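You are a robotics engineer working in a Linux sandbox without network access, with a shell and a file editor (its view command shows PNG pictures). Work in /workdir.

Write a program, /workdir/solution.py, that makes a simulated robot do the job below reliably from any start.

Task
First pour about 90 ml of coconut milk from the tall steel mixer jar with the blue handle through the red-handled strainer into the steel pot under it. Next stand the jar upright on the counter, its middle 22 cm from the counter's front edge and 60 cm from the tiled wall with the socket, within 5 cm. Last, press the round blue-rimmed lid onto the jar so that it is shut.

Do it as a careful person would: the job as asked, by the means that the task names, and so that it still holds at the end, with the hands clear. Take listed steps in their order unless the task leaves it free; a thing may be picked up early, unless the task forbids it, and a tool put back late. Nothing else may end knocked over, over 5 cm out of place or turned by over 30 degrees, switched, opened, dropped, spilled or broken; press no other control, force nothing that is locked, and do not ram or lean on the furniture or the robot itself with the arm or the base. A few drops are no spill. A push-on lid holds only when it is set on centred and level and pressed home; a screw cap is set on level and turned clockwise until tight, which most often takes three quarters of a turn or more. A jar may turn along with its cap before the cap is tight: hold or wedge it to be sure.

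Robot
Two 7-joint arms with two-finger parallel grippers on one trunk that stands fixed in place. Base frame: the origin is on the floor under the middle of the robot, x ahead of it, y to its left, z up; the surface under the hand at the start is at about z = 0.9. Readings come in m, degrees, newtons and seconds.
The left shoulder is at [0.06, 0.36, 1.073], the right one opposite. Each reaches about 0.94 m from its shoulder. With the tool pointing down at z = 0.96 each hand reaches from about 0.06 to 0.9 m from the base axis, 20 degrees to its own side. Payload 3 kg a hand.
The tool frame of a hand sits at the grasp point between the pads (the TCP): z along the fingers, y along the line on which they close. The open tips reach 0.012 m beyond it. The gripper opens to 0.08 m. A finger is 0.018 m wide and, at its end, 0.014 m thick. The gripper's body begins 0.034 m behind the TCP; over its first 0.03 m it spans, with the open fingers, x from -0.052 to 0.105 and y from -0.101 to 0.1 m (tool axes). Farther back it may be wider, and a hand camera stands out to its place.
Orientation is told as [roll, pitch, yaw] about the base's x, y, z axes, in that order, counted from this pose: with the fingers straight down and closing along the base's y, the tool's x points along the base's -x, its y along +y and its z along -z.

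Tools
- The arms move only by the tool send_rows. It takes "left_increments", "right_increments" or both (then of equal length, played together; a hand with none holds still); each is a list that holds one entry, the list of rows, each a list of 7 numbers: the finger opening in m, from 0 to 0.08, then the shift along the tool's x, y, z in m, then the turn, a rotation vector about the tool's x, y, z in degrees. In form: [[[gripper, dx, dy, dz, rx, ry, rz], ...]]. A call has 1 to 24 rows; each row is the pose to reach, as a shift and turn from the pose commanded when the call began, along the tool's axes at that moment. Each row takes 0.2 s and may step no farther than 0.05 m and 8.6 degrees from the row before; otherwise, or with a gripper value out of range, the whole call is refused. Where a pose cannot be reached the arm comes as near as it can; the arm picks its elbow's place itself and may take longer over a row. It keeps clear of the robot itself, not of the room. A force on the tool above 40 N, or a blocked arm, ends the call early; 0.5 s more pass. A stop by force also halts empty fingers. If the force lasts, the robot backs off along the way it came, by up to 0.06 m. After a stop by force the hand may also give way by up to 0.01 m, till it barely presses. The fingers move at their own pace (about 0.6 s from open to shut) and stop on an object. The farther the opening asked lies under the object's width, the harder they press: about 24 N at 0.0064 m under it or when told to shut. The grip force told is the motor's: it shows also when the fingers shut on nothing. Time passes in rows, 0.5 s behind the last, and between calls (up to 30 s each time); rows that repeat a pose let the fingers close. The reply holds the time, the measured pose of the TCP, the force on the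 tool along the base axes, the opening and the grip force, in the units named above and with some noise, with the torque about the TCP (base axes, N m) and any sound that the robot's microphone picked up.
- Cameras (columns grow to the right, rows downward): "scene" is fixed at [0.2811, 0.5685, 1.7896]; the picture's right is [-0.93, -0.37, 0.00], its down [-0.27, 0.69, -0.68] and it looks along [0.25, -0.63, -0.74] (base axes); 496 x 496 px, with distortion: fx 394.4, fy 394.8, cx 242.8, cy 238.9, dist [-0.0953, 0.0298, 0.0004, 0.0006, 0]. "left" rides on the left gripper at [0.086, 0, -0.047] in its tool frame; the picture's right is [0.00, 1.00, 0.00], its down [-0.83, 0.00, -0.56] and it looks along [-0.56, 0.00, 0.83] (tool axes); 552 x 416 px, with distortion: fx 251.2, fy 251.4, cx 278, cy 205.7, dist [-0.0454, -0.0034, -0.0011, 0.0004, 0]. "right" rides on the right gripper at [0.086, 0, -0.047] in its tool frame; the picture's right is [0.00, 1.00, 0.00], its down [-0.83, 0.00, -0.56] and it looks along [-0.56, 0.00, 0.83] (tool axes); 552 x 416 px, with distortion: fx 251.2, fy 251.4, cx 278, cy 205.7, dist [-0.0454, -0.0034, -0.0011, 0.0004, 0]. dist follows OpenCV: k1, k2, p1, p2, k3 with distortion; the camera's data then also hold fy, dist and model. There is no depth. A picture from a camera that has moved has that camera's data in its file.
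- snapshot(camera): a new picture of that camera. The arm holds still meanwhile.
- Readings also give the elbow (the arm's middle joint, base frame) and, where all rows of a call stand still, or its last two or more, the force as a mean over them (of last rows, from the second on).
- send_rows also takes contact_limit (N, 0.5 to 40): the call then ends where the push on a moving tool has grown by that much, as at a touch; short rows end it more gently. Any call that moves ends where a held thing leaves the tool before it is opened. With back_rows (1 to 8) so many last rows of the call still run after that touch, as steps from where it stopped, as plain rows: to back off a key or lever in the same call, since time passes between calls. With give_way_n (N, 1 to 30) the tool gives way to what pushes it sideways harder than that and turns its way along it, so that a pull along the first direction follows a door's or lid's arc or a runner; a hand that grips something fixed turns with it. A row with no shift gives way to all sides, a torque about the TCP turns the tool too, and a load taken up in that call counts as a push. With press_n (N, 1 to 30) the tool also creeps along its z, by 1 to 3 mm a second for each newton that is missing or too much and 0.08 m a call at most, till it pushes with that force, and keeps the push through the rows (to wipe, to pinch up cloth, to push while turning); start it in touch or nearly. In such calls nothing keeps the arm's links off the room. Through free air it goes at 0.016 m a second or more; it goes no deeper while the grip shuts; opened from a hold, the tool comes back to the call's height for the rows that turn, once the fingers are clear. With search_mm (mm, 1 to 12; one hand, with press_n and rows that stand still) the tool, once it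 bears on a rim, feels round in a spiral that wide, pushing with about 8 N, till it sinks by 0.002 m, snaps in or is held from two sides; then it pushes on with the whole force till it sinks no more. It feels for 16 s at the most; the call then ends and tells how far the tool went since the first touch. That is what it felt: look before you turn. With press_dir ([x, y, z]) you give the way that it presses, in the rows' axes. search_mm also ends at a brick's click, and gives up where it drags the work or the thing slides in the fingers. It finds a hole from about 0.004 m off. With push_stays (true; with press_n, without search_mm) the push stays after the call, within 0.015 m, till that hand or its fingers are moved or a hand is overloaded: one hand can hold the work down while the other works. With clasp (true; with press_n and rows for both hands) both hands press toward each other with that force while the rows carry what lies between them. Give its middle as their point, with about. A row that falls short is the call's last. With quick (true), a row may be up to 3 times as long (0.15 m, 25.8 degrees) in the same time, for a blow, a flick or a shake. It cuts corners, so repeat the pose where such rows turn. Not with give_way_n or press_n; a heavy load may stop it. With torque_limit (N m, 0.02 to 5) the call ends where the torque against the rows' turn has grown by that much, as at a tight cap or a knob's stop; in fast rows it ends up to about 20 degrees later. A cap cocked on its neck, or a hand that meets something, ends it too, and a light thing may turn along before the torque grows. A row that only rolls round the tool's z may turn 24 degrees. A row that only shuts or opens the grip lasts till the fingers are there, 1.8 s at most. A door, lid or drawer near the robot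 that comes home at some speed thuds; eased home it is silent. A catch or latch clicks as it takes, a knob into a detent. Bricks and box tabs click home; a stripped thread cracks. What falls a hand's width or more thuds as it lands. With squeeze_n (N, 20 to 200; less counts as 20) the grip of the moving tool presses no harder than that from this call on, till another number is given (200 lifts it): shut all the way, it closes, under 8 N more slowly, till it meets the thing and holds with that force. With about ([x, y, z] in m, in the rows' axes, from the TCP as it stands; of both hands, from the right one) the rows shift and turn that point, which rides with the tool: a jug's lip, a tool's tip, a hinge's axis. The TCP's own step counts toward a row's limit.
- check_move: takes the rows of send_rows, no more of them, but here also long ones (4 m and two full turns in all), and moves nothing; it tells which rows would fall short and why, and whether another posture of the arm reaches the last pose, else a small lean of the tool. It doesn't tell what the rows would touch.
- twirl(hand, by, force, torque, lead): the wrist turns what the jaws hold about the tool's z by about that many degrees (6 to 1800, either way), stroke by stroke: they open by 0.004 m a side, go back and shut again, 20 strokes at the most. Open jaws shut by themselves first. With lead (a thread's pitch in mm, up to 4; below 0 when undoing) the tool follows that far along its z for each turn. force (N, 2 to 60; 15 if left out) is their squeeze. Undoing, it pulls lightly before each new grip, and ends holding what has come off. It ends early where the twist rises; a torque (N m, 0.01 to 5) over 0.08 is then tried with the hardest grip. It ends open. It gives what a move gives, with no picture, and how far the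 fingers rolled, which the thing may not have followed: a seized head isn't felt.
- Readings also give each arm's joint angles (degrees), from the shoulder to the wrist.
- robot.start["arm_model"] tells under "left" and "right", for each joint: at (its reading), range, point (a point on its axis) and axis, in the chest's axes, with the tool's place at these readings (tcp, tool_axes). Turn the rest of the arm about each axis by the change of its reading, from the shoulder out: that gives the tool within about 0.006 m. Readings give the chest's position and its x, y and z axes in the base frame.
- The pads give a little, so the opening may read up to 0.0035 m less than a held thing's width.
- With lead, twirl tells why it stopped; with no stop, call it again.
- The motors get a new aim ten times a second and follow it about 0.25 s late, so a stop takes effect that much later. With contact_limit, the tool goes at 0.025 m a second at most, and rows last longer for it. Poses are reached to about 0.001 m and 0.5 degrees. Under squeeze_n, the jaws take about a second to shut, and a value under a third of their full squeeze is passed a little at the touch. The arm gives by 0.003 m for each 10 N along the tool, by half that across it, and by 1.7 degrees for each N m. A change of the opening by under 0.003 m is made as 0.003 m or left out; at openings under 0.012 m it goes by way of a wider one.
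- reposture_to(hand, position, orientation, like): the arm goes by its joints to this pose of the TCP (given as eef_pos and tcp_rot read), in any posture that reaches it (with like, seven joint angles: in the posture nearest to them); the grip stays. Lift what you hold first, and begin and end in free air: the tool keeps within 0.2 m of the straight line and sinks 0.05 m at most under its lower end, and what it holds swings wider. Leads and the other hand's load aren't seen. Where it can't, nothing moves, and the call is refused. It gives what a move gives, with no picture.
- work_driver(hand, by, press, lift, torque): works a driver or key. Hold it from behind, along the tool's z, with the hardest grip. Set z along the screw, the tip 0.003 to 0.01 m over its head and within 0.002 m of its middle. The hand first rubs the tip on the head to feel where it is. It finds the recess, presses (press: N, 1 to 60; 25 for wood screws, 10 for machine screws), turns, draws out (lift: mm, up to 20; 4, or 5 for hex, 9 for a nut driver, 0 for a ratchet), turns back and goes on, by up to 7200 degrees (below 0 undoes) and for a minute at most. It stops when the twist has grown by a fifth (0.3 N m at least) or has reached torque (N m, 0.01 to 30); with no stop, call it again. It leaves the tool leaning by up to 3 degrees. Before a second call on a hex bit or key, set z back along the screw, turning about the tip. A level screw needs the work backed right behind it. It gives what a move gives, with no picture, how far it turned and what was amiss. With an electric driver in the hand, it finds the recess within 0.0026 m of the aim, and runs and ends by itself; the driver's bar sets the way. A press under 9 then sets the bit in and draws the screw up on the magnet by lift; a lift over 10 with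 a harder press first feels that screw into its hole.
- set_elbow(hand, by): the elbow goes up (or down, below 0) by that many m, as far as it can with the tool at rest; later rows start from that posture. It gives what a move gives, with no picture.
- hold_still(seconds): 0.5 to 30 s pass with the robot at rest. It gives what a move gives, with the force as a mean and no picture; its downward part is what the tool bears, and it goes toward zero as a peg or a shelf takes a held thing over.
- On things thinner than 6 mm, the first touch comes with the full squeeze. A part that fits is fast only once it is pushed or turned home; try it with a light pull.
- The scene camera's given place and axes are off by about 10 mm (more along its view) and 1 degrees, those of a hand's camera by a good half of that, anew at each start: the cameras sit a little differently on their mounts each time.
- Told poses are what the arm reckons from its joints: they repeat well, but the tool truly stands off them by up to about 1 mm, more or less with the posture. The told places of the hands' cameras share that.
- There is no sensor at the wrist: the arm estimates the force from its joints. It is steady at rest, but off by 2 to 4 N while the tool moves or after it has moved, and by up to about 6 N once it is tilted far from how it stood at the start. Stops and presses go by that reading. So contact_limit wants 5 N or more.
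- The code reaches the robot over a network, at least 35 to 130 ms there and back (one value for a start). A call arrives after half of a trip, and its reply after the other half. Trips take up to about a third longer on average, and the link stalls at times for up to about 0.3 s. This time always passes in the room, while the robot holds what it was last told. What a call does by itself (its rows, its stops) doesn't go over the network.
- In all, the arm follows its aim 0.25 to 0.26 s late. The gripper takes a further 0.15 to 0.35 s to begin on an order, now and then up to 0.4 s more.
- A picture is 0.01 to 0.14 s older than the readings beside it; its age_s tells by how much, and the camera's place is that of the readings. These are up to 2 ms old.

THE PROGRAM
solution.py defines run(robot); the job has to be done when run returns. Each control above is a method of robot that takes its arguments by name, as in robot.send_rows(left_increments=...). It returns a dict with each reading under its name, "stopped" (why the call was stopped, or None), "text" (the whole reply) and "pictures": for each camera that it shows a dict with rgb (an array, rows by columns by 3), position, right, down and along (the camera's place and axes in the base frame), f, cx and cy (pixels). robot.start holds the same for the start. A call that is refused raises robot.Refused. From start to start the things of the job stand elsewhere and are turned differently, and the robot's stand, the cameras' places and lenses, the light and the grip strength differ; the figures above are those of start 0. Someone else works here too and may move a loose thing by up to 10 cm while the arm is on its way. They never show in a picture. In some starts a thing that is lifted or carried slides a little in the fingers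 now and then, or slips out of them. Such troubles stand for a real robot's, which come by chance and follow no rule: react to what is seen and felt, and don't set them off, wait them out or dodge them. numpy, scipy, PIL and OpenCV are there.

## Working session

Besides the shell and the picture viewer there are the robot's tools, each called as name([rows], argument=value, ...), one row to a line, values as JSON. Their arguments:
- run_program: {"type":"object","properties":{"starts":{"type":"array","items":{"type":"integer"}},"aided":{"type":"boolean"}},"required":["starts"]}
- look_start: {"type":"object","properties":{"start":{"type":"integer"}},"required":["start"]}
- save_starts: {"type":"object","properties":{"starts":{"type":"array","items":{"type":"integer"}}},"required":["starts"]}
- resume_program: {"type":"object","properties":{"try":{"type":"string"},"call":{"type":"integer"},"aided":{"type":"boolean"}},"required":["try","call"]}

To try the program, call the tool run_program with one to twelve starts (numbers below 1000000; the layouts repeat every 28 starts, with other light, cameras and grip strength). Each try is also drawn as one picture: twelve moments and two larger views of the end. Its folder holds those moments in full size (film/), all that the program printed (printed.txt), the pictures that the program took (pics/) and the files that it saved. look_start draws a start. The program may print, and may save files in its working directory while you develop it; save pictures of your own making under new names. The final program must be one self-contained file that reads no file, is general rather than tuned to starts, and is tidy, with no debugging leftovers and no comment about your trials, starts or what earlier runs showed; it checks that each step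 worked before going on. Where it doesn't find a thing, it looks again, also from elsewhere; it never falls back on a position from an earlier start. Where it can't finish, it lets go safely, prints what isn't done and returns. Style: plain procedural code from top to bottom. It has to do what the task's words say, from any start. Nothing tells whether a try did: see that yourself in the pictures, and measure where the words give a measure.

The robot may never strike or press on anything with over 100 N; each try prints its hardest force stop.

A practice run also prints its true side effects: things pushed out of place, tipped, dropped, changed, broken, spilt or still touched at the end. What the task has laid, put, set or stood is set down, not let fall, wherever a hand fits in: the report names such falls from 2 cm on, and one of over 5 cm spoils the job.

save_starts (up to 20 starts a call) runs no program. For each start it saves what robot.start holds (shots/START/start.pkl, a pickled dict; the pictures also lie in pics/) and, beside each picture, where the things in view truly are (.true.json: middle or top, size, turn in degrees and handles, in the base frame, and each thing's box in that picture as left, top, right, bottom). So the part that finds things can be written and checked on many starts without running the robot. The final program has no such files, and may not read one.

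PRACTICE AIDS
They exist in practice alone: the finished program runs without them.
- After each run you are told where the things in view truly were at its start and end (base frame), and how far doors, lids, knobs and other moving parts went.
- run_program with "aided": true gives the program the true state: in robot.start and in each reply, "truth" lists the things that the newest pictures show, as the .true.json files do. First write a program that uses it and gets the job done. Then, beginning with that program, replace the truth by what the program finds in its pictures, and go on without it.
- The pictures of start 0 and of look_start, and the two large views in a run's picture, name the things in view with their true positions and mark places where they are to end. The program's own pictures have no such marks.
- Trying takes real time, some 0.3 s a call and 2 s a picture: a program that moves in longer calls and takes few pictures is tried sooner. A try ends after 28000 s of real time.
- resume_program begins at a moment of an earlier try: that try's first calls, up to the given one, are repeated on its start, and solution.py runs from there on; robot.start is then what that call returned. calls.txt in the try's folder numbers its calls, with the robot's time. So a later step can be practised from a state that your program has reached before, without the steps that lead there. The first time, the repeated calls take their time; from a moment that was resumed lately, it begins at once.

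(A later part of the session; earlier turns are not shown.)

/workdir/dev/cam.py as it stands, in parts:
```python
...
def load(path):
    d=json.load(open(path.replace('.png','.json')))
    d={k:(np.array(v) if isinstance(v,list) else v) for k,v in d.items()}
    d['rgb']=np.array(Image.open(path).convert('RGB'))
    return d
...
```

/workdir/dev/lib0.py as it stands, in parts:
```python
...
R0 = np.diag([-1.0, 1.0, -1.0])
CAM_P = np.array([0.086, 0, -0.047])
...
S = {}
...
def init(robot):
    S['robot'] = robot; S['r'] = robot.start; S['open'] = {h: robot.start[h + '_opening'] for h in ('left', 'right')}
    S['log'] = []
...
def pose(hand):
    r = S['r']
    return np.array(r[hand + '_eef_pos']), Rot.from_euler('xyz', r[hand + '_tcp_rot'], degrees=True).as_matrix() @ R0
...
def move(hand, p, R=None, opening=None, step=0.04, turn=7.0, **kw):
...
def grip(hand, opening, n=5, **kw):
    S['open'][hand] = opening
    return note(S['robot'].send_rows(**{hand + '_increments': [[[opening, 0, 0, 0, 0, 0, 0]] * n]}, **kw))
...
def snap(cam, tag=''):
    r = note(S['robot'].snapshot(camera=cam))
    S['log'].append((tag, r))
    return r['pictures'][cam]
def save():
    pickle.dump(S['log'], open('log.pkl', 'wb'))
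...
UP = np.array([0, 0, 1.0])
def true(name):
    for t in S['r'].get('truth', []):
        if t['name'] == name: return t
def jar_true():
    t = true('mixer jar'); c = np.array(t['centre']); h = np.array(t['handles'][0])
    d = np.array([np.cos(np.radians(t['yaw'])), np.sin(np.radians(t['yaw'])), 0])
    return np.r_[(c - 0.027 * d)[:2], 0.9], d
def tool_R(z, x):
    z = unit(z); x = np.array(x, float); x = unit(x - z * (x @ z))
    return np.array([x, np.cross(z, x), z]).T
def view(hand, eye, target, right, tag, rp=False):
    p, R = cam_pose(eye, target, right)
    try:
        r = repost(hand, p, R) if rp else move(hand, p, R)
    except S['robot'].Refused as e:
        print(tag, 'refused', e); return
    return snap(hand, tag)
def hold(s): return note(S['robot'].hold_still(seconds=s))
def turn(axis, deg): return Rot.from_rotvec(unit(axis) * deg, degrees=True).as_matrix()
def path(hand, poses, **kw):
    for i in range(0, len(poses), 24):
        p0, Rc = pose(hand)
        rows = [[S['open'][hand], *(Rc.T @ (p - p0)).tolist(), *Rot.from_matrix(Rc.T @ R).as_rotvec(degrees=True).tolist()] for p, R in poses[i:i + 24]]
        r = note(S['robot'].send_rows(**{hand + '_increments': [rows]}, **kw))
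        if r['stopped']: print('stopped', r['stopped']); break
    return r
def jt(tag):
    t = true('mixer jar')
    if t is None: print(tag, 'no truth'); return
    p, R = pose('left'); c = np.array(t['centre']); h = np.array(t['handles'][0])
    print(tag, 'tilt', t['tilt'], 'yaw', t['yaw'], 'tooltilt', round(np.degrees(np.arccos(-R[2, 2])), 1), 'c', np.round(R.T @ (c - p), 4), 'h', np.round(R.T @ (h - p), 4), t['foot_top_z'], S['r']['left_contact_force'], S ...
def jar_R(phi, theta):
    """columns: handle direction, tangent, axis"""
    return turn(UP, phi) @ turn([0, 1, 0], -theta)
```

View /workdir/dev/z0.png

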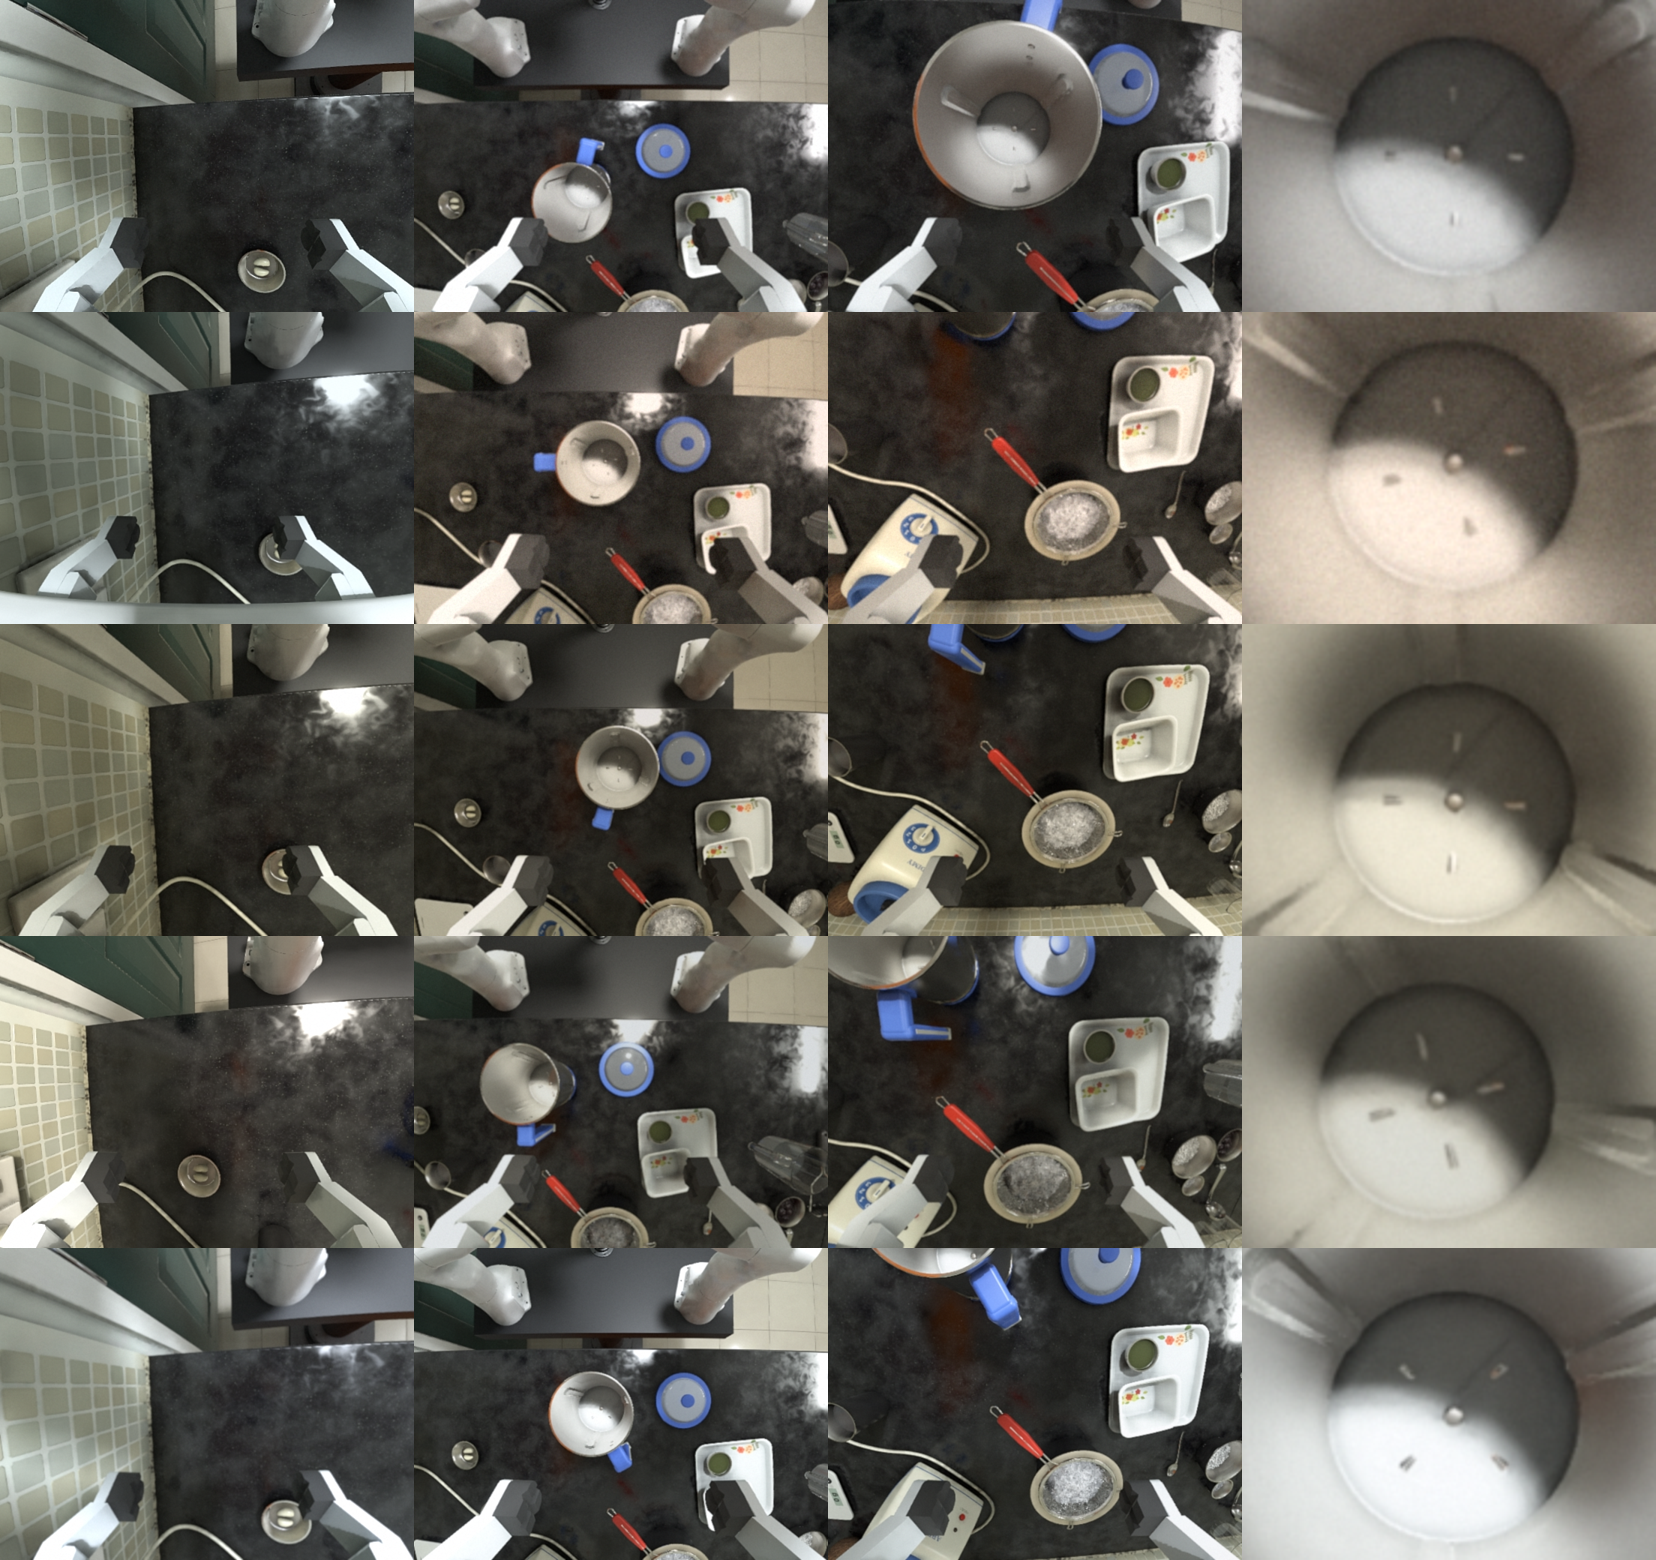

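```bash
cd /workdir/dev; sed -i "s/S\['open'\] = {h: robot.start\[h + '_opening'\] for h in ('left', 'right')}/S['open'] = {h: 0.08 for h in ('left', 'right')}/" lib0.py
python3 - <<'E'
s=open('lib0.py').read()
a=s.index("def jt(tag)"); b=s.index("def jar_R")
s=s[:a]+'''def jt(tag, hand='left'):
    t = true('mixer jar')
    if t is None: print(tag, 'no truth'); return
    p, R = pose(hand); c = np.array(t['centre']); h = np.array(t['handles'][0]); r = S['r']
    print(tag, 'tilt', t['tilt'], 'tool', round(np.degrees(np.arccos(-R[2, 2])), 1), 'c', np.round(1000 * R.T @ (c - p)), 'h', np.round(1000 * R.T @ (h - p)), t['foot_top_z'][0], r[hand + '_contact_force'][2], r[hand + '_wrist_torque'], r[hand + '_opening'], r[hand + '_finger_force'])
'''+s[b:]
open('lib0.py','w').write(s)
E
cat > e7.py <<'E'
def run(robot):
    init(robot)
    J, d = jar_true(); P = np.array(true('steel pot')['centre']); P[2] = 0
    psi = true('mixer jar')['yaw']
    p, R = pose('right')
    move('right', [0.42, p[1], 1.19], R0); move('right', [0.33, -0.43, 1.15], R0)
    view('left', J + [0, 0, 0.33], J, [0, 1, 0], 'level0')
    R = tool_R(-UP, np.cross(d, -UP))
    if R[0, 0] < 0: R = tool_R(-UP, -R[:, 0])
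    g = J + d * 0.094 + UP * 0.183
    move('left', [0.45, 0.1, 1.3], turn(UP, -90) @ R0)
    move('left', g + 0.1 * UP, R); move('left', g, R, step=0.01, contact_limit=10); snap('left'); jt('at')
    grip('left', 0.0)
    move('left', g + 0.03 * UP, R, step=0.005)
    move('left', g + 0.13 * UP, R, step=0.02); snap('left'); jt('lifted')
    Rj = jar_R(psi, 4.0); G = Rj.T @ R
    off = np.array([0.094 + 0.069, 0, 0.182 - 0.215])
    def tool(lip, phi, th):
        Rj = jar_R(phi, th); return lip + Rj @ off, Rj @ G
    lip0 = g + 0.13 * UP - Rj @ off
    phi = -10; e = np.array([np.cos(np.radians(phi)), np.sin(np.radians(phi)), 0])
    lip1 = np.array([0.45, 0.2, 1.2]); lip2 = P - 0.17 * e + 1.14 * UP; lip25 = P - 0.1 * e + 1.13 * UP
    def leg(a, b, n): return [tool(*[x + (y - x) * k / n for x, y in zip(a, b)]) for k in range(1, n + 1)]
    path('left', leg((lip0, psi, 4), (lip1, phi, 35), 20)); snap('left'); jt('turned')
    path('left', leg((lip1, phi, 35), (lip2, phi, 63), 20)); snap('left'); jt('over')
    lip3 = P + 0.0 * e + 1.07 * UP
    path('left', leg((lip2, phi, 63), (lip25, phi, 63), 6) + leg((lip25, phi, 63), (lip3, phi, 68), 12))
    move('right', [0.5, -0.25, 1.17], turn([1, 0, 0], 45) @ R0)
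    view('right', P + [-0.19, -0.17, 1.16], lip3 + 0.0 * e, [0, 0, 1], 'watch'); jt('68')
    for th in np.arange(70, 91, 2.0):
        path('left', leg((lip3, phi, th - 2), (lip3, phi, th), 4)); snap('right', 'th %.1f' % th); jt('th %.1f' % th)
        hold(2); snap('right', 'th %.1f +' % th)
    snap('left'); snap('scene')
    path('left', leg((lip3, phi, 90), (lip3, phi, 70), 10)); snap('right', 'back')
    move('right', [0.5, -0.25, 1.17], turn([1, 0, 0], 45) @ R0); move('right', [0.33, -0.43, 1.15], R0)
    path('left', leg((lip3, phi, 70), (lip25, phi, 63), 10) + leg((lip25, phi, 63), (lip2, phi, 63), 6))
    path('left', leg((lip2, phi, 63), (lip1, phi, 35), 20))
    path('left', leg((lip1, phi, 35), (lip0, psi, 4), 20)); snap('left'); jt('back')
    move('left', g + 0.03 * UP, R, step=0.02); move('left', g, R, step=0.004, contact_limit=12)
    grip('left', 0.08); move('left', g + 0.1 * UP, R, step=0.02); snap('left'); jt('free')
    move('left', [0.45, 0.1, 1.3], turn(UP, -90) @ R0)
    J, d = jar_true()
    view('left', J + [0, 0, 0.33], J, [0, 1, 0], 'level1')
    save()
E
cat lib0.py e7.py > ../solution.py
```

```text
(no output)
```

run_program(starts=[6], aided=true)

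```text
start 6: the program ran to its end; ended at 123 s after 82 calls; force stops 0; side effects: none; picture: runs/011_start6/film.png
truly, at the start (base frame, m): mixer jar middle [0.411, 0.009, 1.008], turned -90.0 degrees; steel pot middle [0.813, 0.211, 0.95], turned -90.0 degrees; black granite counter top [0.7, 0.15, 0.9], turned -90.0 degrees; chilli paste bowl middle [0.535, 0.347, 0.918], turned -90.0 degrees; mixer jar lid middle [0.36, 0.25, 0.925], turned -90.0 degrees; square bowl middle [0.641, 0.367, 0.932], turned -79.0 degrees; steel tumbler middle [0.644, -0.237, 0.953], turned -90.0 degrees; square plate middle [0.596, 0.406, 0.908], turned -85.0 degrees; mixer speed dial middle [0.824, -0.106, 0.989], turned to -0.0 degrees (shut 0.0, open 105.0); strainer middle [0.747, 0.156, 0.976], turned -139.0 degrees
truly, at the end (base frame, m): mixer jar middle [0.411, 0.007, 1.008], turned -90.0 degrees; steel pot middle [0.813, 0.211, 0.95], turned -90.0 degrees; black granite counter top [0.7, 0.15, 0.9], turned -90.0 degrees; socket switch middle [0.482, -0.63, 1.109], turned to 8.0 degrees (shut -8.0, open 8.0); mixer plug middle [0.56, -0.623, 1.11], turned 180.0 degrees; peeled garlic clove middle [0.51, -0.378, 0.908]; garlic bowl middle [0.52, -0.38, 0.912], turned -90.0 degrees; peeled garlic clove middle [0.53, -0.381, 0.908]; mixer jar lid middle [0.36, 0.25, 0.925], turned -90.0 degrees; steel tumbler middle [0.644, -0.237, 0.953], turned -90.0 degrees; strainer middle [0.747, 0.156, 0.976], turned -139.0 degrees; top right counter unit drawer middle [0.453, -0.395, 0.779], slid to 0.0 (shut 0.0, open 0.475); chilli paste bowl middle [0.535, 0.347, 0.918], turned -90.0 degrees; mixer speed dial middle [0.824, -0.106, 0.989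], turned to -0.0 degrees (shut 0.0, open 105.0); coconut pulp middle [0.811, 0.211, 0.967]; square bowl middle [0.641, 0.367, 0.932], turned -79.0 degrees
truly, parts that move: mixer speed dial turns from 0 (shut) to 105 (open) degrees: -0 at the start, -0 to -0 on the way, -0 at the end; top right counter unit drawer slides from 0 (shut) to 475 (open) mm: 0 at the start, 0 to 0 on the way, 0 at the end; socket switch turns from -8 (shut) to 8 (open) degrees: 8 at the start, 8 to 8 on the way, 8 at the end; mixer reset button slides from 0 (shut) to 3 (open) mm: -0 at the start, -0 to -0 on the way, -0 at the end; mixer coupler turns from 0 (shut) to 360 (open) degrees: -0 at the start, -0 to -0 on the way, -0 at the end
at tilt 0 tool 0.4 c [  0. -66.  77.] h [-0. 21. 45.] 0.9 0.0 [0.28, 0.34, 0.03] 0.08 0.0
lifted tilt 5 tool 0.1 c [  1. -61.  84.] h [ 0. 23. 44.] 1.014 -9.0 [-0.32, 0.16, 0.12] 0.0572 22.7
turned tilt 35 tool 30.7 c [  0. -62.  84.] h [-0. 23. 45.] 1.02 -6.1 [0.2, 0.06, 0.05] 0.0572 22.9
over tilt 63 tool 59.0 c [  2. -61.  83.] h [ 1. 23. 45.] 1.039 -7.4 [0.11, 0.55, 0.09] 0.0572 22.9
68 tilt 68 tool 64.3 c [  1. -63.  83.] h [ 1. 22. 45.] 0.986 -6.3 [0.21, 0.69, 0.16] 0.0572 22.3
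th 70.0 tilt 70 tool 65.9 c [  1. -63.  83.] h [ 0. 22. 46.] 0.992 -6.6 [0.16, 0.75, 0.08] 0.0572 22.5
th 72.0 tilt 72 tool 68.1 c [  1. -63.  83.] h [ 0. 22. 46.] 1.0 -6.8 [0.18, 0.83, 0.09] 0.0572 22.3
th 74.0 tilt 73 tool 70.1 c [  1. -63.  83.] h [ 0. 22. 46.] 1.006 -6.7 [0.16, 0.68, 0.2] 0.0572 22.4
th 76.0 tilt 75 tool 71.9 c [  2. -64.  83.] h [ 0. 21. 47.] 1.011 -8.0 [0.19, 0.75, 0.33] 0.0572 22.0
th 78.0 tilt 77 tool 74.0 c [  1. -64.  83.] h [-0. 21. 47.] 1.019 -6.1 [0.04, 0.82, 0.16] 0.0572 21.8
th 80.0 tilt 79 tool 76.1 c [  1. -64.  82.] h [ 1. 22. 47.] 1.026 -5.9 [0.19, 0.9, 0.36] 0.0572 22.1
th 82.0 tilt 80 tool 78.1 c [  1. -64.  83.] h [ 0. 21. 47.] 1.033 -7.4 [0.1, 0.7, 0.24] 0.0572 21.9
th 84.0 tilt 82 tool 80.1 c [  1. -65.  83.] h [-0. 21. 48.] 1.04 -7.7 [0.1, 0.71, 0.19] 0.0572 22.1
th 86.0 tilt 84 tool 82.0 c [  1. -65.  82.] h [ 0. 21. 47.] 1.047 -6.6 [0.22, 0.62, 0.34] 0.0572 21.9
th 88.0 tilt 86 tool 83.8 c [  1. -65.  82.] h [ 1. 21. 48.] 1.053 -6.3 [0.17, 0.78, 0.35] 0.057 22.6
th 90.0 tilt 88 tool 86.1 c [  1. -65.  82.] h [-0. 21. 47.] 1.062 -6.5 [0.14, 0.64, 0.17] 0.057 21.7
back tilt 2 tool 0.4 c [  1. -64.  82.] h [ 0. 22. 46.] 1.021 -6.9 [-0.44, 0.19, 0.17] 0.0572 21.4
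EXTRA {'stopped in row 8 (left hand)': "the force on the tool changed by as much as was asked; the commanded pose now lies on the row's line, as far along as the tool got"}
stopped stopped in row 8 (left hand): the force on the tool changed by as much as was asked; the commanded pose now lies on the row's line, as far along as the tool got
free tilt 0 tool 0.4 c [  0. -64. 176.] h [  0.  23. 145.] 0.9 -0.7 [0.12, -0.06, -0.21] 0.08 0.1
```

```bash
cd /workdir/dev; python3 - <<'E'
import pickle,numpy as np,cv2
from PIL import Image
L=pickle.load(open('/workdir/runs/011_start6/log.pkl','rb'))
ims=[]
for t,r in L:
    if t.startswith('th') and float(t.split()[1])>=76:
        im=r['pictures']['right']['rgb'][110:290,170:370]
        im=cv2.resize(im,None,fx=2,fy=2,interpolation=cv2.INTER_CUBIC); im=np.rot90(im).copy(); cv2.putText(im,t,(5,20),0,0.6,(255,255,0),2); ims.append(im)
D=dict(L)
for t in ('level0','level1'):
    im=D[t]['pictures']['left']['rgb'][206-75:206+75,278-67:278+68]; ims.append(cv2.resize(im,(360,400),interpolation=cv2.INTER_CUBIC))
while len(ims)%5: ims.append(ims[0]*0)
Image.fromarray(np.vstack([np.hstack(ims[i:i+5]) for i in range(0,len(ims),5)])).save('z0.png')
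E
```

```text
(no output)
```

View /workdir/dev/z0.png

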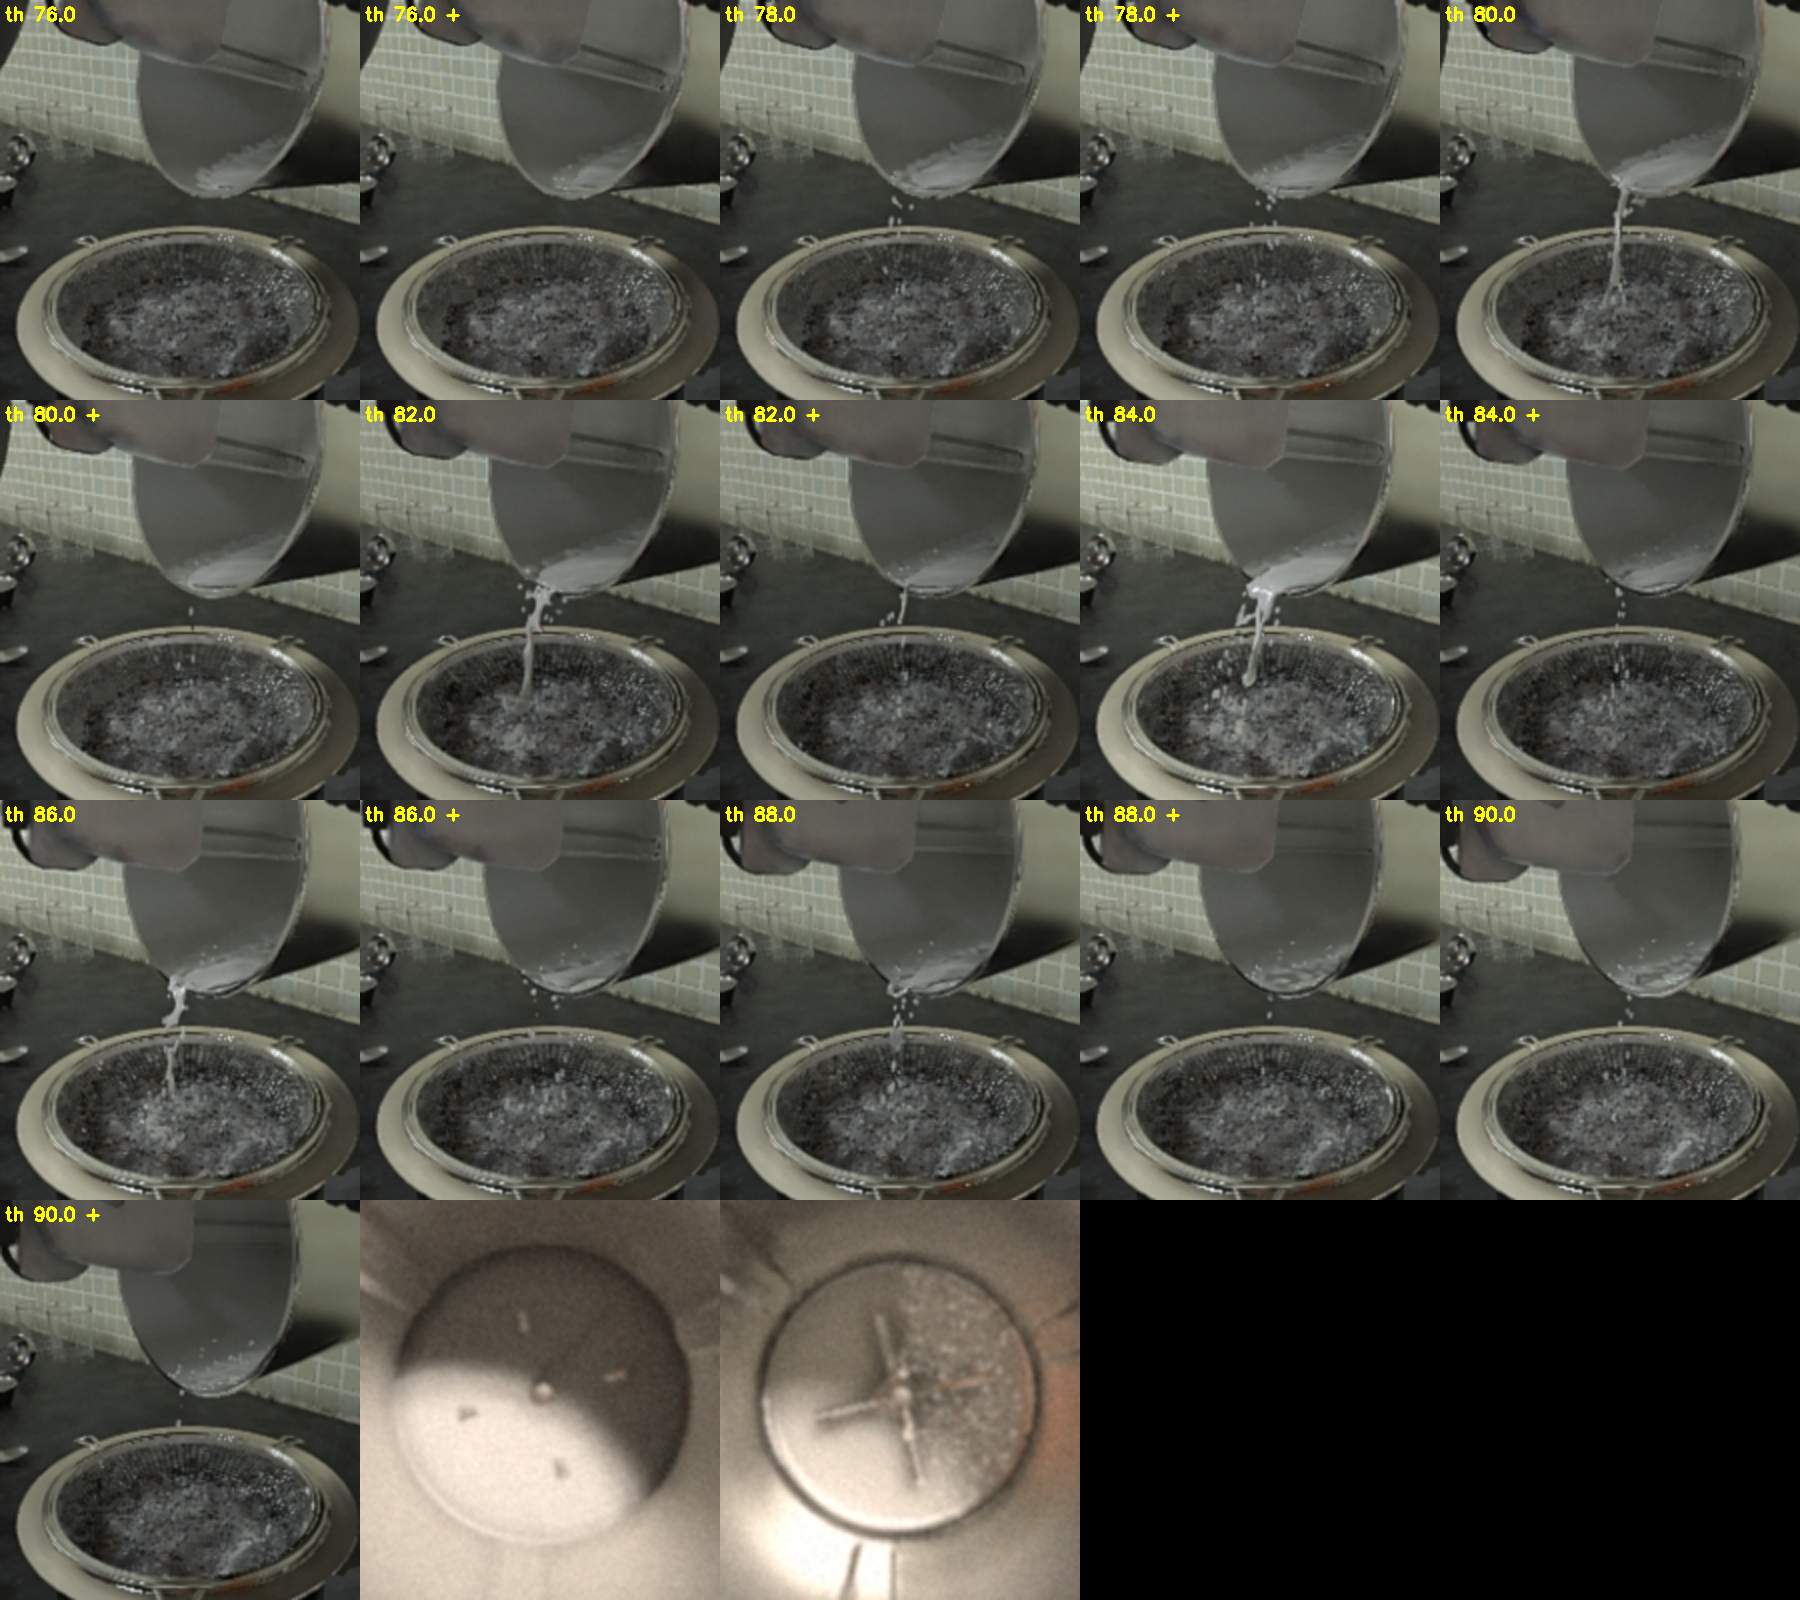

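```bash
cd /workdir/dev; cat >> lib0.py <<'E'
def eye_pose(eye, yaw, pitch, roll=0):
    R = turn(UP, yaw) @ turn([0, 1, 0], pitch) @ turn([1, 0, 0], roll) @ R0
    return np.array(eye, float) - R @ CAM_P, R
def look(hand, eye, yaw, pitch, roll, tag):
    move(hand, *eye_pose(eye, yaw, pitch, roll)); return snap(hand, tag)
E
cat > e8.py <<'E'
def run(robot):
    init(robot)
    p, R = pose('right')
    move('right', [0.42, p[1], 1.19], R0)
    look('right', [0.33, -0.27, 1.24], 0, 12, -22, 'wall0')
    look('right', [0.30, -0.42, 1.22], 0, 12, -5, 'wall1')
    move('right', [0.30, -0.43, 1.15], R0)
    snap('scene', 'scene')
    look('left', [0.45, 0.2, 1.40], -15, -5, 0, 'pot0')
    P = np.array(true('steel pot')['centre']); P[2] = 0
    look('left', P + [-0.22, 0.05, 1.30], -15, 0, 0, 'pot1')
    look('left', [0.33, 0.10, 1.42], 0, 15, -5, 'over')
    J, d = jar_true(); Ld = np.array(true('mixer jar lid')['centre']); Ld[2] = 0
    look('left', Ld + [-0.04, 0, 1.25], 0, 25, 0, 'lid0')
    for yaw in (20, -200):
        Q = turn(UP, yaw)
        if yaw < 0:
            look('left', J + [0, 0.1, 0.42], -90, 10, 0, 'jarmid')
        for k, (a, b, z) in enumerate([(-0.01, 0.06, 0.335), (-0.01, -0.06, 0.335), (-0.06, 0, 0.335), (0.0, 0, 0.335), (-0.03, 0, 0.42)]):
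            look('left', J + Q @ [a, b, z], yaw, 24, 0, 'jar%d_%d' % (yaw, k))
    look('left', Ld + [0.04, 0, 1.27], -180, 25, 0, 'lid1')
    look('left', Ld + [0.086, 0.0, 1.17], -180, 0, 0, 'lid2') if 0 else None
    print(S['r']['t'])
    save()
E
cat lib0.py e8.py > ../solution.py
```

```text
(no output)
```

run_program(starts=[3,6,19,14,21,12], aided=true)

```text
start 3: the program ran to its end; ended at 41 s after 39 calls; force stops 0; side effects: none; picture: runs/012_start3/film.png
truly, at the start (base frame, m): mixer jar middle [0.477, -0.005, 1.008], turned 165.0 degrees; steel pot middle [0.863, 0.161, 0.95], turned -90.0 degrees; black granite counter top [0.75, 0.1, 0.9], turned -90.0 degrees; steel tumbler middle [0.694, -0.287, 0.953], turned -90.0 degrees; mixer speed dial middle [0.874, -0.156, 0.989], turned to -0.0 degrees (shut 0.0, open 105.0); mixer jar lid middle [0.41, 0.2, 0.925], turned -90.0 degrees; jar safety pin middle [0.942, -0.17, 1.079], slid to -0.0 (shut 0.0, open 0.004); chilli paste bowl middle [0.585, 0.297, 0.918], turned -90.0 degrees
truly, at the end (base frame, m): mixer jar middle [0.477, -0.005, 1.008], turned 165.0 degrees; steel pot middle [0.863, 0.161, 0.95], turned -90.0 degrees; black granite counter top [0.75, 0.1, 0.9], turned -90.0 degrees; mixer jar lid middle [0.41, 0.2, 0.925], turned -90.0 degrees; socket switch middle [0.532, -0.68, 1.109], turned to 8.0 degrees (shut -8.0, open 8.0); chilli paste bowl middle [0.585, 0.297, 0.918], turned -90.0 degrees; peeled garlic clove middle [0.56, -0.429, 0.908]; garlic bowl middle [0.57, -0.43, 0.912], turned -90.0 degrees; peeled garlic clove middle [0.58, -0.431, 0.908]; square plate middle [0.646, 0.356, 0.908], turned -85.0 degrees; square bowl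 middle [0.691, 0.317, 0.932], turned -79.0 degrees; top right counter unit drawer middle [0.503, -0.445, 0.779], slid to 0.0 (shut 0.0, open 0.475)
truly, parts that move: mixer speed dial turns from 0 (shut) to 105 (open) degrees: -0 at the start, -0 to -0 on the way, -0 at the end; jar safety pin slides from 0 (shut) to 4 (open) mm: -0 at the start, -0 to -0 on the way, -0 at the end; socket switch turns from -8 (shut) to 8 (open) degrees: 8 at the start, 8 to 8 on the way, 8 at the end; mixer reset button slides from 0 (shut) to 3 (open) mm: -0 at the start, -0 to -0 on the way, -0 at the end; mixer coupler turns from 0 (shut) to 360 (open) degrees: -0 at the start, -0 to -0 on the way, -0 at the end; top right counter unit drawer slides from 0 (shut) to 475 (open) mm: 0 at the start, 0 to 0 on the way, 0 at the end
40.5

start 6: the program crashed; ended at 11 s after 13 calls; force stops 0; side effects: none; picture: runs/012_start6/film.png
truly, at the start (base frame, m): mixer jar middle [0.411, 0.009, 1.008], turned -90.0 degrees; steel pot middle [0.813, 0.211, 0.95], turned -90.0 degrees; black granite counter top [0.7, 0.15, 0.9], turned -90.0 degrees; chilli paste bowl middle [0.535, 0.347, 0.918], turned -90.0 degrees; mixer jar lid middle [0.36, 0.25, 0.925], turned -90.0 degrees; square bowl middle [0.641, 0.367, 0.932], turned -79.0 degrees; steel tumbler middle [0.644, -0.237, 0.953], turned -90.0 degrees; square plate middle [0.596, 0.406, 0.908], turned -85.0 degrees; mixer speed dial middle [0.824, -0.106, 0.989], turned to -0.0 degrees (shut 0.0, open 105.0); strainer middle [0.747, 0.156, 0.976], turned -139.0 degrees
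truly, at the end (base frame, m): mixer jar middle [0.411, 0.009, 1.008], turned -90.0 degrees; steel pot middle [0.813, 0.211, 0.95], turned -90.0 degrees; black granite counter top [0.7, 0.15, 0.9], turned -90.0 degrees; mixer plug middle [0.56, -0.623, 1.11], turned 180.0 degrees; peeled garlic clove middle [0.51, -0.378, 0.908]; garlic bowl middle [0.52, -0.38, 0.912], turned -90.0 degrees; peeled garlic clove middle [0.53, -0.381, 0.908]; top right counter unit drawer middle [0.453, -0.395, 0.779], slid to 0.0 (shut 0.0, open 0.475); steel tumbler middle [0.644, -0.237, 0.953], turned -90.0 degrees
truly, parts that move: mixer speed dial turns from 0 (shut) to 105 (open) degrees: -0 at the start, -0 to -0 on the way, -0 at the end; top right counter unit drawer slides from 0 (shut) to 475 (open) mm: 0 at the start, 0 to 0 on the way, 0 at the end; socket switch turns from -8 (shut) to 8 (open) degrees: 8 at the start, 8 to 8 on the way, 8 at the end; mixer reset button slides from 0 (shut) to 3 (open) mm: -0 at the start, -0 to -0 on the way, -0 at the end
Traceback (most recent call last):
  File "solution.py", line 106, in run
    J, d = jar_true(); Ld = np.array(true('mixer jar lid')['centre']); Ld[2] = 0
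                                     ~~~~~~~~~~~~~~~~~~~~~^^^^^^^^^^
TypeError: 'NoneType' object is not subscriptable

start 19: the program ran to its end; ended at 38 s after 39 calls; force stops 0; side effects: none; picture: runs/012_start19/film.png
truly, at the start (base frame, m): mixer jar middle [0.429, -0.1, 1.008], turned 0.0 degrees; steel pot middle [0.813, 0.061, 0.95], turned -90.0 degrees; black granite counter top [0.7, 0.0, 0.9], turned -90.0 degrees; steel tumbler middle [0.644, -0.387, 0.953], turned -90.0 degrees; chilli paste bowl middle [0.535, 0.197, 0.918], turned -90.0 degrees; mixer jar lid middle [0.36, 0.1, 0.925], turned -90.0 degrees; mixer speed dial middle [0.824, -0.256, 0.989], turned to -0.0 degrees (shut 0.0, open 105.0); peeled garlic clove middle [0.51, -0.528, 0.908]
truly, at the end (base frame, m): mixer jar middle [0.429, -0.1, 1.008], turned 0.0 degrees; steel pot middle [0.813, 0.061, 0.95], turned -90.0 degrees; black granite counter top [0.7, 0.0, 0.9], turned -90.0 degrees; mixer jar lid middle [0.36, 0.1, 0.925], turned -90.0 degrees; peeled garlic clove middle [0.51, -0.528, 0.908]; garlic bowl middle [0.52, -0.53, 0.912], turned -90.0 degrees; peeled garlic clove middle [0.53, -0.531, 0.908]; chilli paste bowl middle [0.535, 0.197, 0.918], turned -90.0 degrees; steel tumbler middle [0.644, -0.387, 0.953], turned -90.0 degrees; square plate middle [0.596, 0.256, 0.908], turned -85.0 degrees; square bowl middle [0.641, 0.217, 0.932], turned -79.0 degrees; top right counter unit drawer middle [0.453, -0.545, 0.779], slid to 0.0 (shut 0.0, open 0.475); mixer plug middle [0.56, -0.773, 1.11], turned 180.0 degrees
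truly, parts that move: mixer speed dial turns from 0 (shut) to 105 (open) degrees: -0 at the start, -0 to -0 on the way, -0 at the end; socket switch turns from -8 (shut) to 8 (open) degrees: 8 at the start, 8 to 8 on the way, 8 at the end; mixer reset button slides from 0 (shut) to 3 (open) mm: -0 at the start, -0 to -0 on the way, -0 at the end; jar safety pin slides from 0 (shut) to 4 (open) mm: -0 at the start, -0 to -0 on the way, -0 at the end; top right counter unit drawer slides from 0 (shut) to 475 (open) mm: 0 at the start, 0 to 0 on the way, 0 at the end
37.9

start 14: the program ran to its end; ended at 34 s after 39 calls; force stops 0; side effects: none; picture: runs/012_start14/film.png
truly, at the start (base frame, m): mixer jar middle [0.391, -0.028, 1.008], turned -73.0 degrees; steel pot middle [0.813, 0.161, 0.95], turned -90.0 degrees; black granite counter top [0.7, 0.1, 0.9], turned -90.0 degrees; chilli paste bowl middle [0.535, 0.297, 0.918], turned -90.0 degrees; mixer jar lid middle [0.36, 0.2, 0.925], turned -90.0 degrees; steel tumbler middle [0.644, -0.287, 0.953], turned -90.0 degrees; square bowl middle [0.641, 0.317, 0.932], turned -79.0 degrees; square plate middle [0.596, 0.356, 0.908], turned -85.0 degrees; mixer speed dial middle [0.824, -0.156, 0.989], turned to -0.0 degrees (shut 0.0, open 105.0); mixer coupler middle [0.928, -0.202, 1.084], turned to -0.0 degrees (shut 0.0, open 360.0); strainer middle [0.747, 0.106, 0.976], turned -139.0 degrees
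truly, at the end (base frame, m): mixer jar middle [0.391, -0.028, 1.008], turned -73.0 degrees; steel pot middle [0.813, 0.161, 0.95], turned -90.0 degrees; black granite counter top [0.7, 0.1, 0.9], turned -90.0 degrees; mixer jar lid middle [0.36, 0.2, 0.925], turned -90.0 degrees; socket switch middle [0.482, -0.68, 1.109], turned to 8.0 degrees (shut -8.0, open 8.0); peeled garlic clove middle [0.51, -0.428, 0.908]; garlic bowl middle [0.52, -0.43, 0.912], turned -90.0 degrees; peeled garlic clove middle [0.53, -0.431, 0.908]; chilli paste bowl middle [0.535, 0.297, 0.918], turned -90.0 degrees; top right counter unit drawer middle [0.453, -0.445, 0.779], slid to 0.0 (shut 0.0, open 0.475); square plate middle [0.596, 0.356, 0.908], turned -85.0 degrees; square bowl middle [0.641, 0.317, 0.932], turned -79.0 degrees; steel tumbler middle [0.644, -0.287, 0.953], turned -90.0 degrees
truly, parts that move: mixer speed dial turns from 0 (shut) to 105 (open) degrees: -0 at the start, -0 to -0 on the way, -0 at the end; mixer coupler turns from 0 (shut) to 360 (open) degrees: -0 at the start, -0 to -0 on the way, -0 at the end; socket switch turns from -8 (shut) to 8 (open) degrees: 8 at the start, 8 to 8 on the way, 8 at the end; mixer reset button slides from 0 (shut) to 3 (open) mm: -0 at the start, -0 to -0 on the way, -0 at the end; top right counter unit drawer slides from 0 (shut) to 475 (open) mm: 0 at the start, 0 to 0 on the way, 0 at the end
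34.0

start 21: the program crashed; ended at 13 s after 13 calls; force stops 0; side effects: none; picture: runs/012_start21/film.png
truly, at the start (base frame, m): mixer jar middle [0.407, 0.07, 1.008], turned 12.0 degrees; steel pot middle [0.813, 0.211, 0.95], turned -90.0 degrees; black granite counter top [0.7, 0.15, 0.9], turned -90.0 degrees; steel tumbler middle [0.644, -0.237, 0.953], turned -90.0 degrees; mixer jar lid middle [0.36, 0.25, 0.925], turned -90.0 degrees; chilli paste bowl middle [0.535, 0.347, 0.918], turned -90.0 degrees; mixer speed dial middle [0.824, -0.106, 0.989], turned to -0.0 degrees (shut 0.0, open 105.0); square bowl middle [0.641, 0.367, 0.932], turned -78.0 degrees; mixer coupler middle [0.928, -0.152, 1.084], turned to -0.0 degrees (shut 0.0, open 360.0); square plate middle [0.596, 0.406, 0.908], turned -85.0 degrees; peeled garlic clove middle [0.51, -0.378, 0.908]; garlic bowl middle [0.52, -0.38, 0.912], turned -90.0 degrees; peeled garlic clove middle [0.53, -0.381, 0.908]; mixer cord middle [0.797, -0.273, 0.918]
truly, at the end (base frame, m): mixer jar middle [0.407, 0.07, 1.008], turned 12.0 degrees; steel pot middle [0.813, 0.211, 0.95], turned -90.0 degrees; black granite counter top [0.7, 0.15, 0.9], turned -90.0 degrees; socket switch middle [0.482, -0.63, 1.109], turned to 8.0 degrees (shut -8.0, open 8.0); mixer plug middle [0.56, -0.623, 1.11], turned -180.0 degrees; peeled garlic clove middle [0.51, -0.378, 0.908]; garlic bowl middle [0.52, -0.38, 0.912], turned -90.0 degrees; peeled garlic clove middle [0.53, -0.381, 0.908]; top right counter unit drawer middle [0.453, -0.395, 0.779], slid to 0.0 (shut 0.0, open 0.475); steel tumbler middle [0.644, -0.237, 0.953], turned -90.0 degrees
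truly, parts that move: mixer speed dial turns from 0 (shut) to 105 (open) degrees: -0 at the start, -0 to -0 on the way, -0 at the end; mixer coupler turns from 0 (shut) to 360 (open) degrees: -0 at the start, -0 to -0 on the way, -0 at the end; top right counter unit drawer slides from 0 (shut) to 475 (open) mm: 0 at the start, 0 to 0 on the way, 0 at the end; socket switch turns from -8 (shut) to 8 (open) degrees: 8 at the start, 8 to 8 on the way, 8 at the end; mixer reset button slides from 0 (shut) to 3 (open) mm: -0 at the start, -0 to -0 on the way, -0 at the end
Traceback (most recent call last):
  File "solution.py", line 106, in run
    J, d = jar_true(); Ld = np.array(true('mixer jar lid')['centre']); Ld[2] = 0
                                     ~~~~~~~~~~~~~~~~~~~~~^^^^^^^^^^
TypeError: 'NoneType' object is not subscriptable

start 12: the program ran to its end; ended at 38 s after 39 calls; force stops 0; side effects: none; picture: runs/012_start12/film.png
truly, at the start (base frame, m): mixer jar middle [0.417, 0.003, 1.008], turned -166.0 degrees; steel pot middle [0.813, 0.161, 0.95], turned -90.0 degrees; black granite counter top [0.7, 0.1, 0.9], turned -90.0 degrees; steel tumbler middle [0.644, -0.287, 0.953], turned -90.0 degrees; mixer speed dial middle [0.824, -0.156, 0.989], turned to -0.0 degrees (shut 0.0, open 105.0); square bowl middle [0.641, 0.317, 0.932], turned -79.0 degrees; chilli paste bowl middle [0.535, 0.297, 0.918], turned -90.0 degrees; strainer middle [0.747, 0.106, 0.976], turned -139.0 degrees; square plate middle [0.596, 0.356, 0.908], turned -85.0 degrees; mixer coupler middle [0.928, -0.202, 1.084], turned to -0.0 degrees (shut 0.0, open 360.0); coconut pulp middle [0.811, 0.16, 0.967]
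truly, at the end (base frame, m): mixer jar middle [0.417, 0.003, 1.008], turned -166.0 degrees; steel pot middle [0.813, 0.161, 0.95], turned -90.0 degrees; black granite counter top [0.7, 0.1, 0.9], turned -90.0 degrees; mixer jar lid middle [0.36, 0.2, 0.925], turned -90.0 degrees; socket switch middle [0.482, -0.68, 1.109], turned to 8.0 degrees (shut -8.0, open 8.0); peeled garlic clove middle [0.51, -0.428, 0.908]; garlic bowl middle [0.52, -0.43, 0.912], turned -90.0 degrees; peeled garlic clove middle [0.53, -0.431, 0.908]; chilli paste bowl middle [0.535, 0.297, 0.918], turned -90.0 degrees; mixer plug middle [0.56, -0.673, 1.11], turned 180.0 degrees; top right counter unit drawer middle [0.453, -0.445, 0.779], slid to 0.0 (shut 0.0, open 0.475); square plate middle [0.596, 0.356, 0.908], turned -85.0 degrees; square bowl middle [0.641, 0.317, 0.932], turned -79.0 degrees; steel tumbler middle [0.644, -0.287, 0.953], turned -90.0 degrees
truly, parts that move: mixer speed dial turns from 0 (shut) to 105 (open) degrees: -0 at the start, -0 to -0 on the way, -0 at the end; mixer coupler turns from 0 (shut) to 360 (open) degrees: -0 at the start, -0 to -0 on the way, -0 at the end; socket switch turns from -8 (shut) to 8 (open) degrees: 8 at the start, 8 to 8 on the way, 8 at the end; mixer reset button slides from 0 (shut) to 3 (open) mm: -0 at the start, -0 to -0 on the way, -0 at the end; top right counter unit drawer slides from 0 (shut) to 475 (open) mm: 0 at the start, 0 to 0 on the way, 0 at the end
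37.7
```

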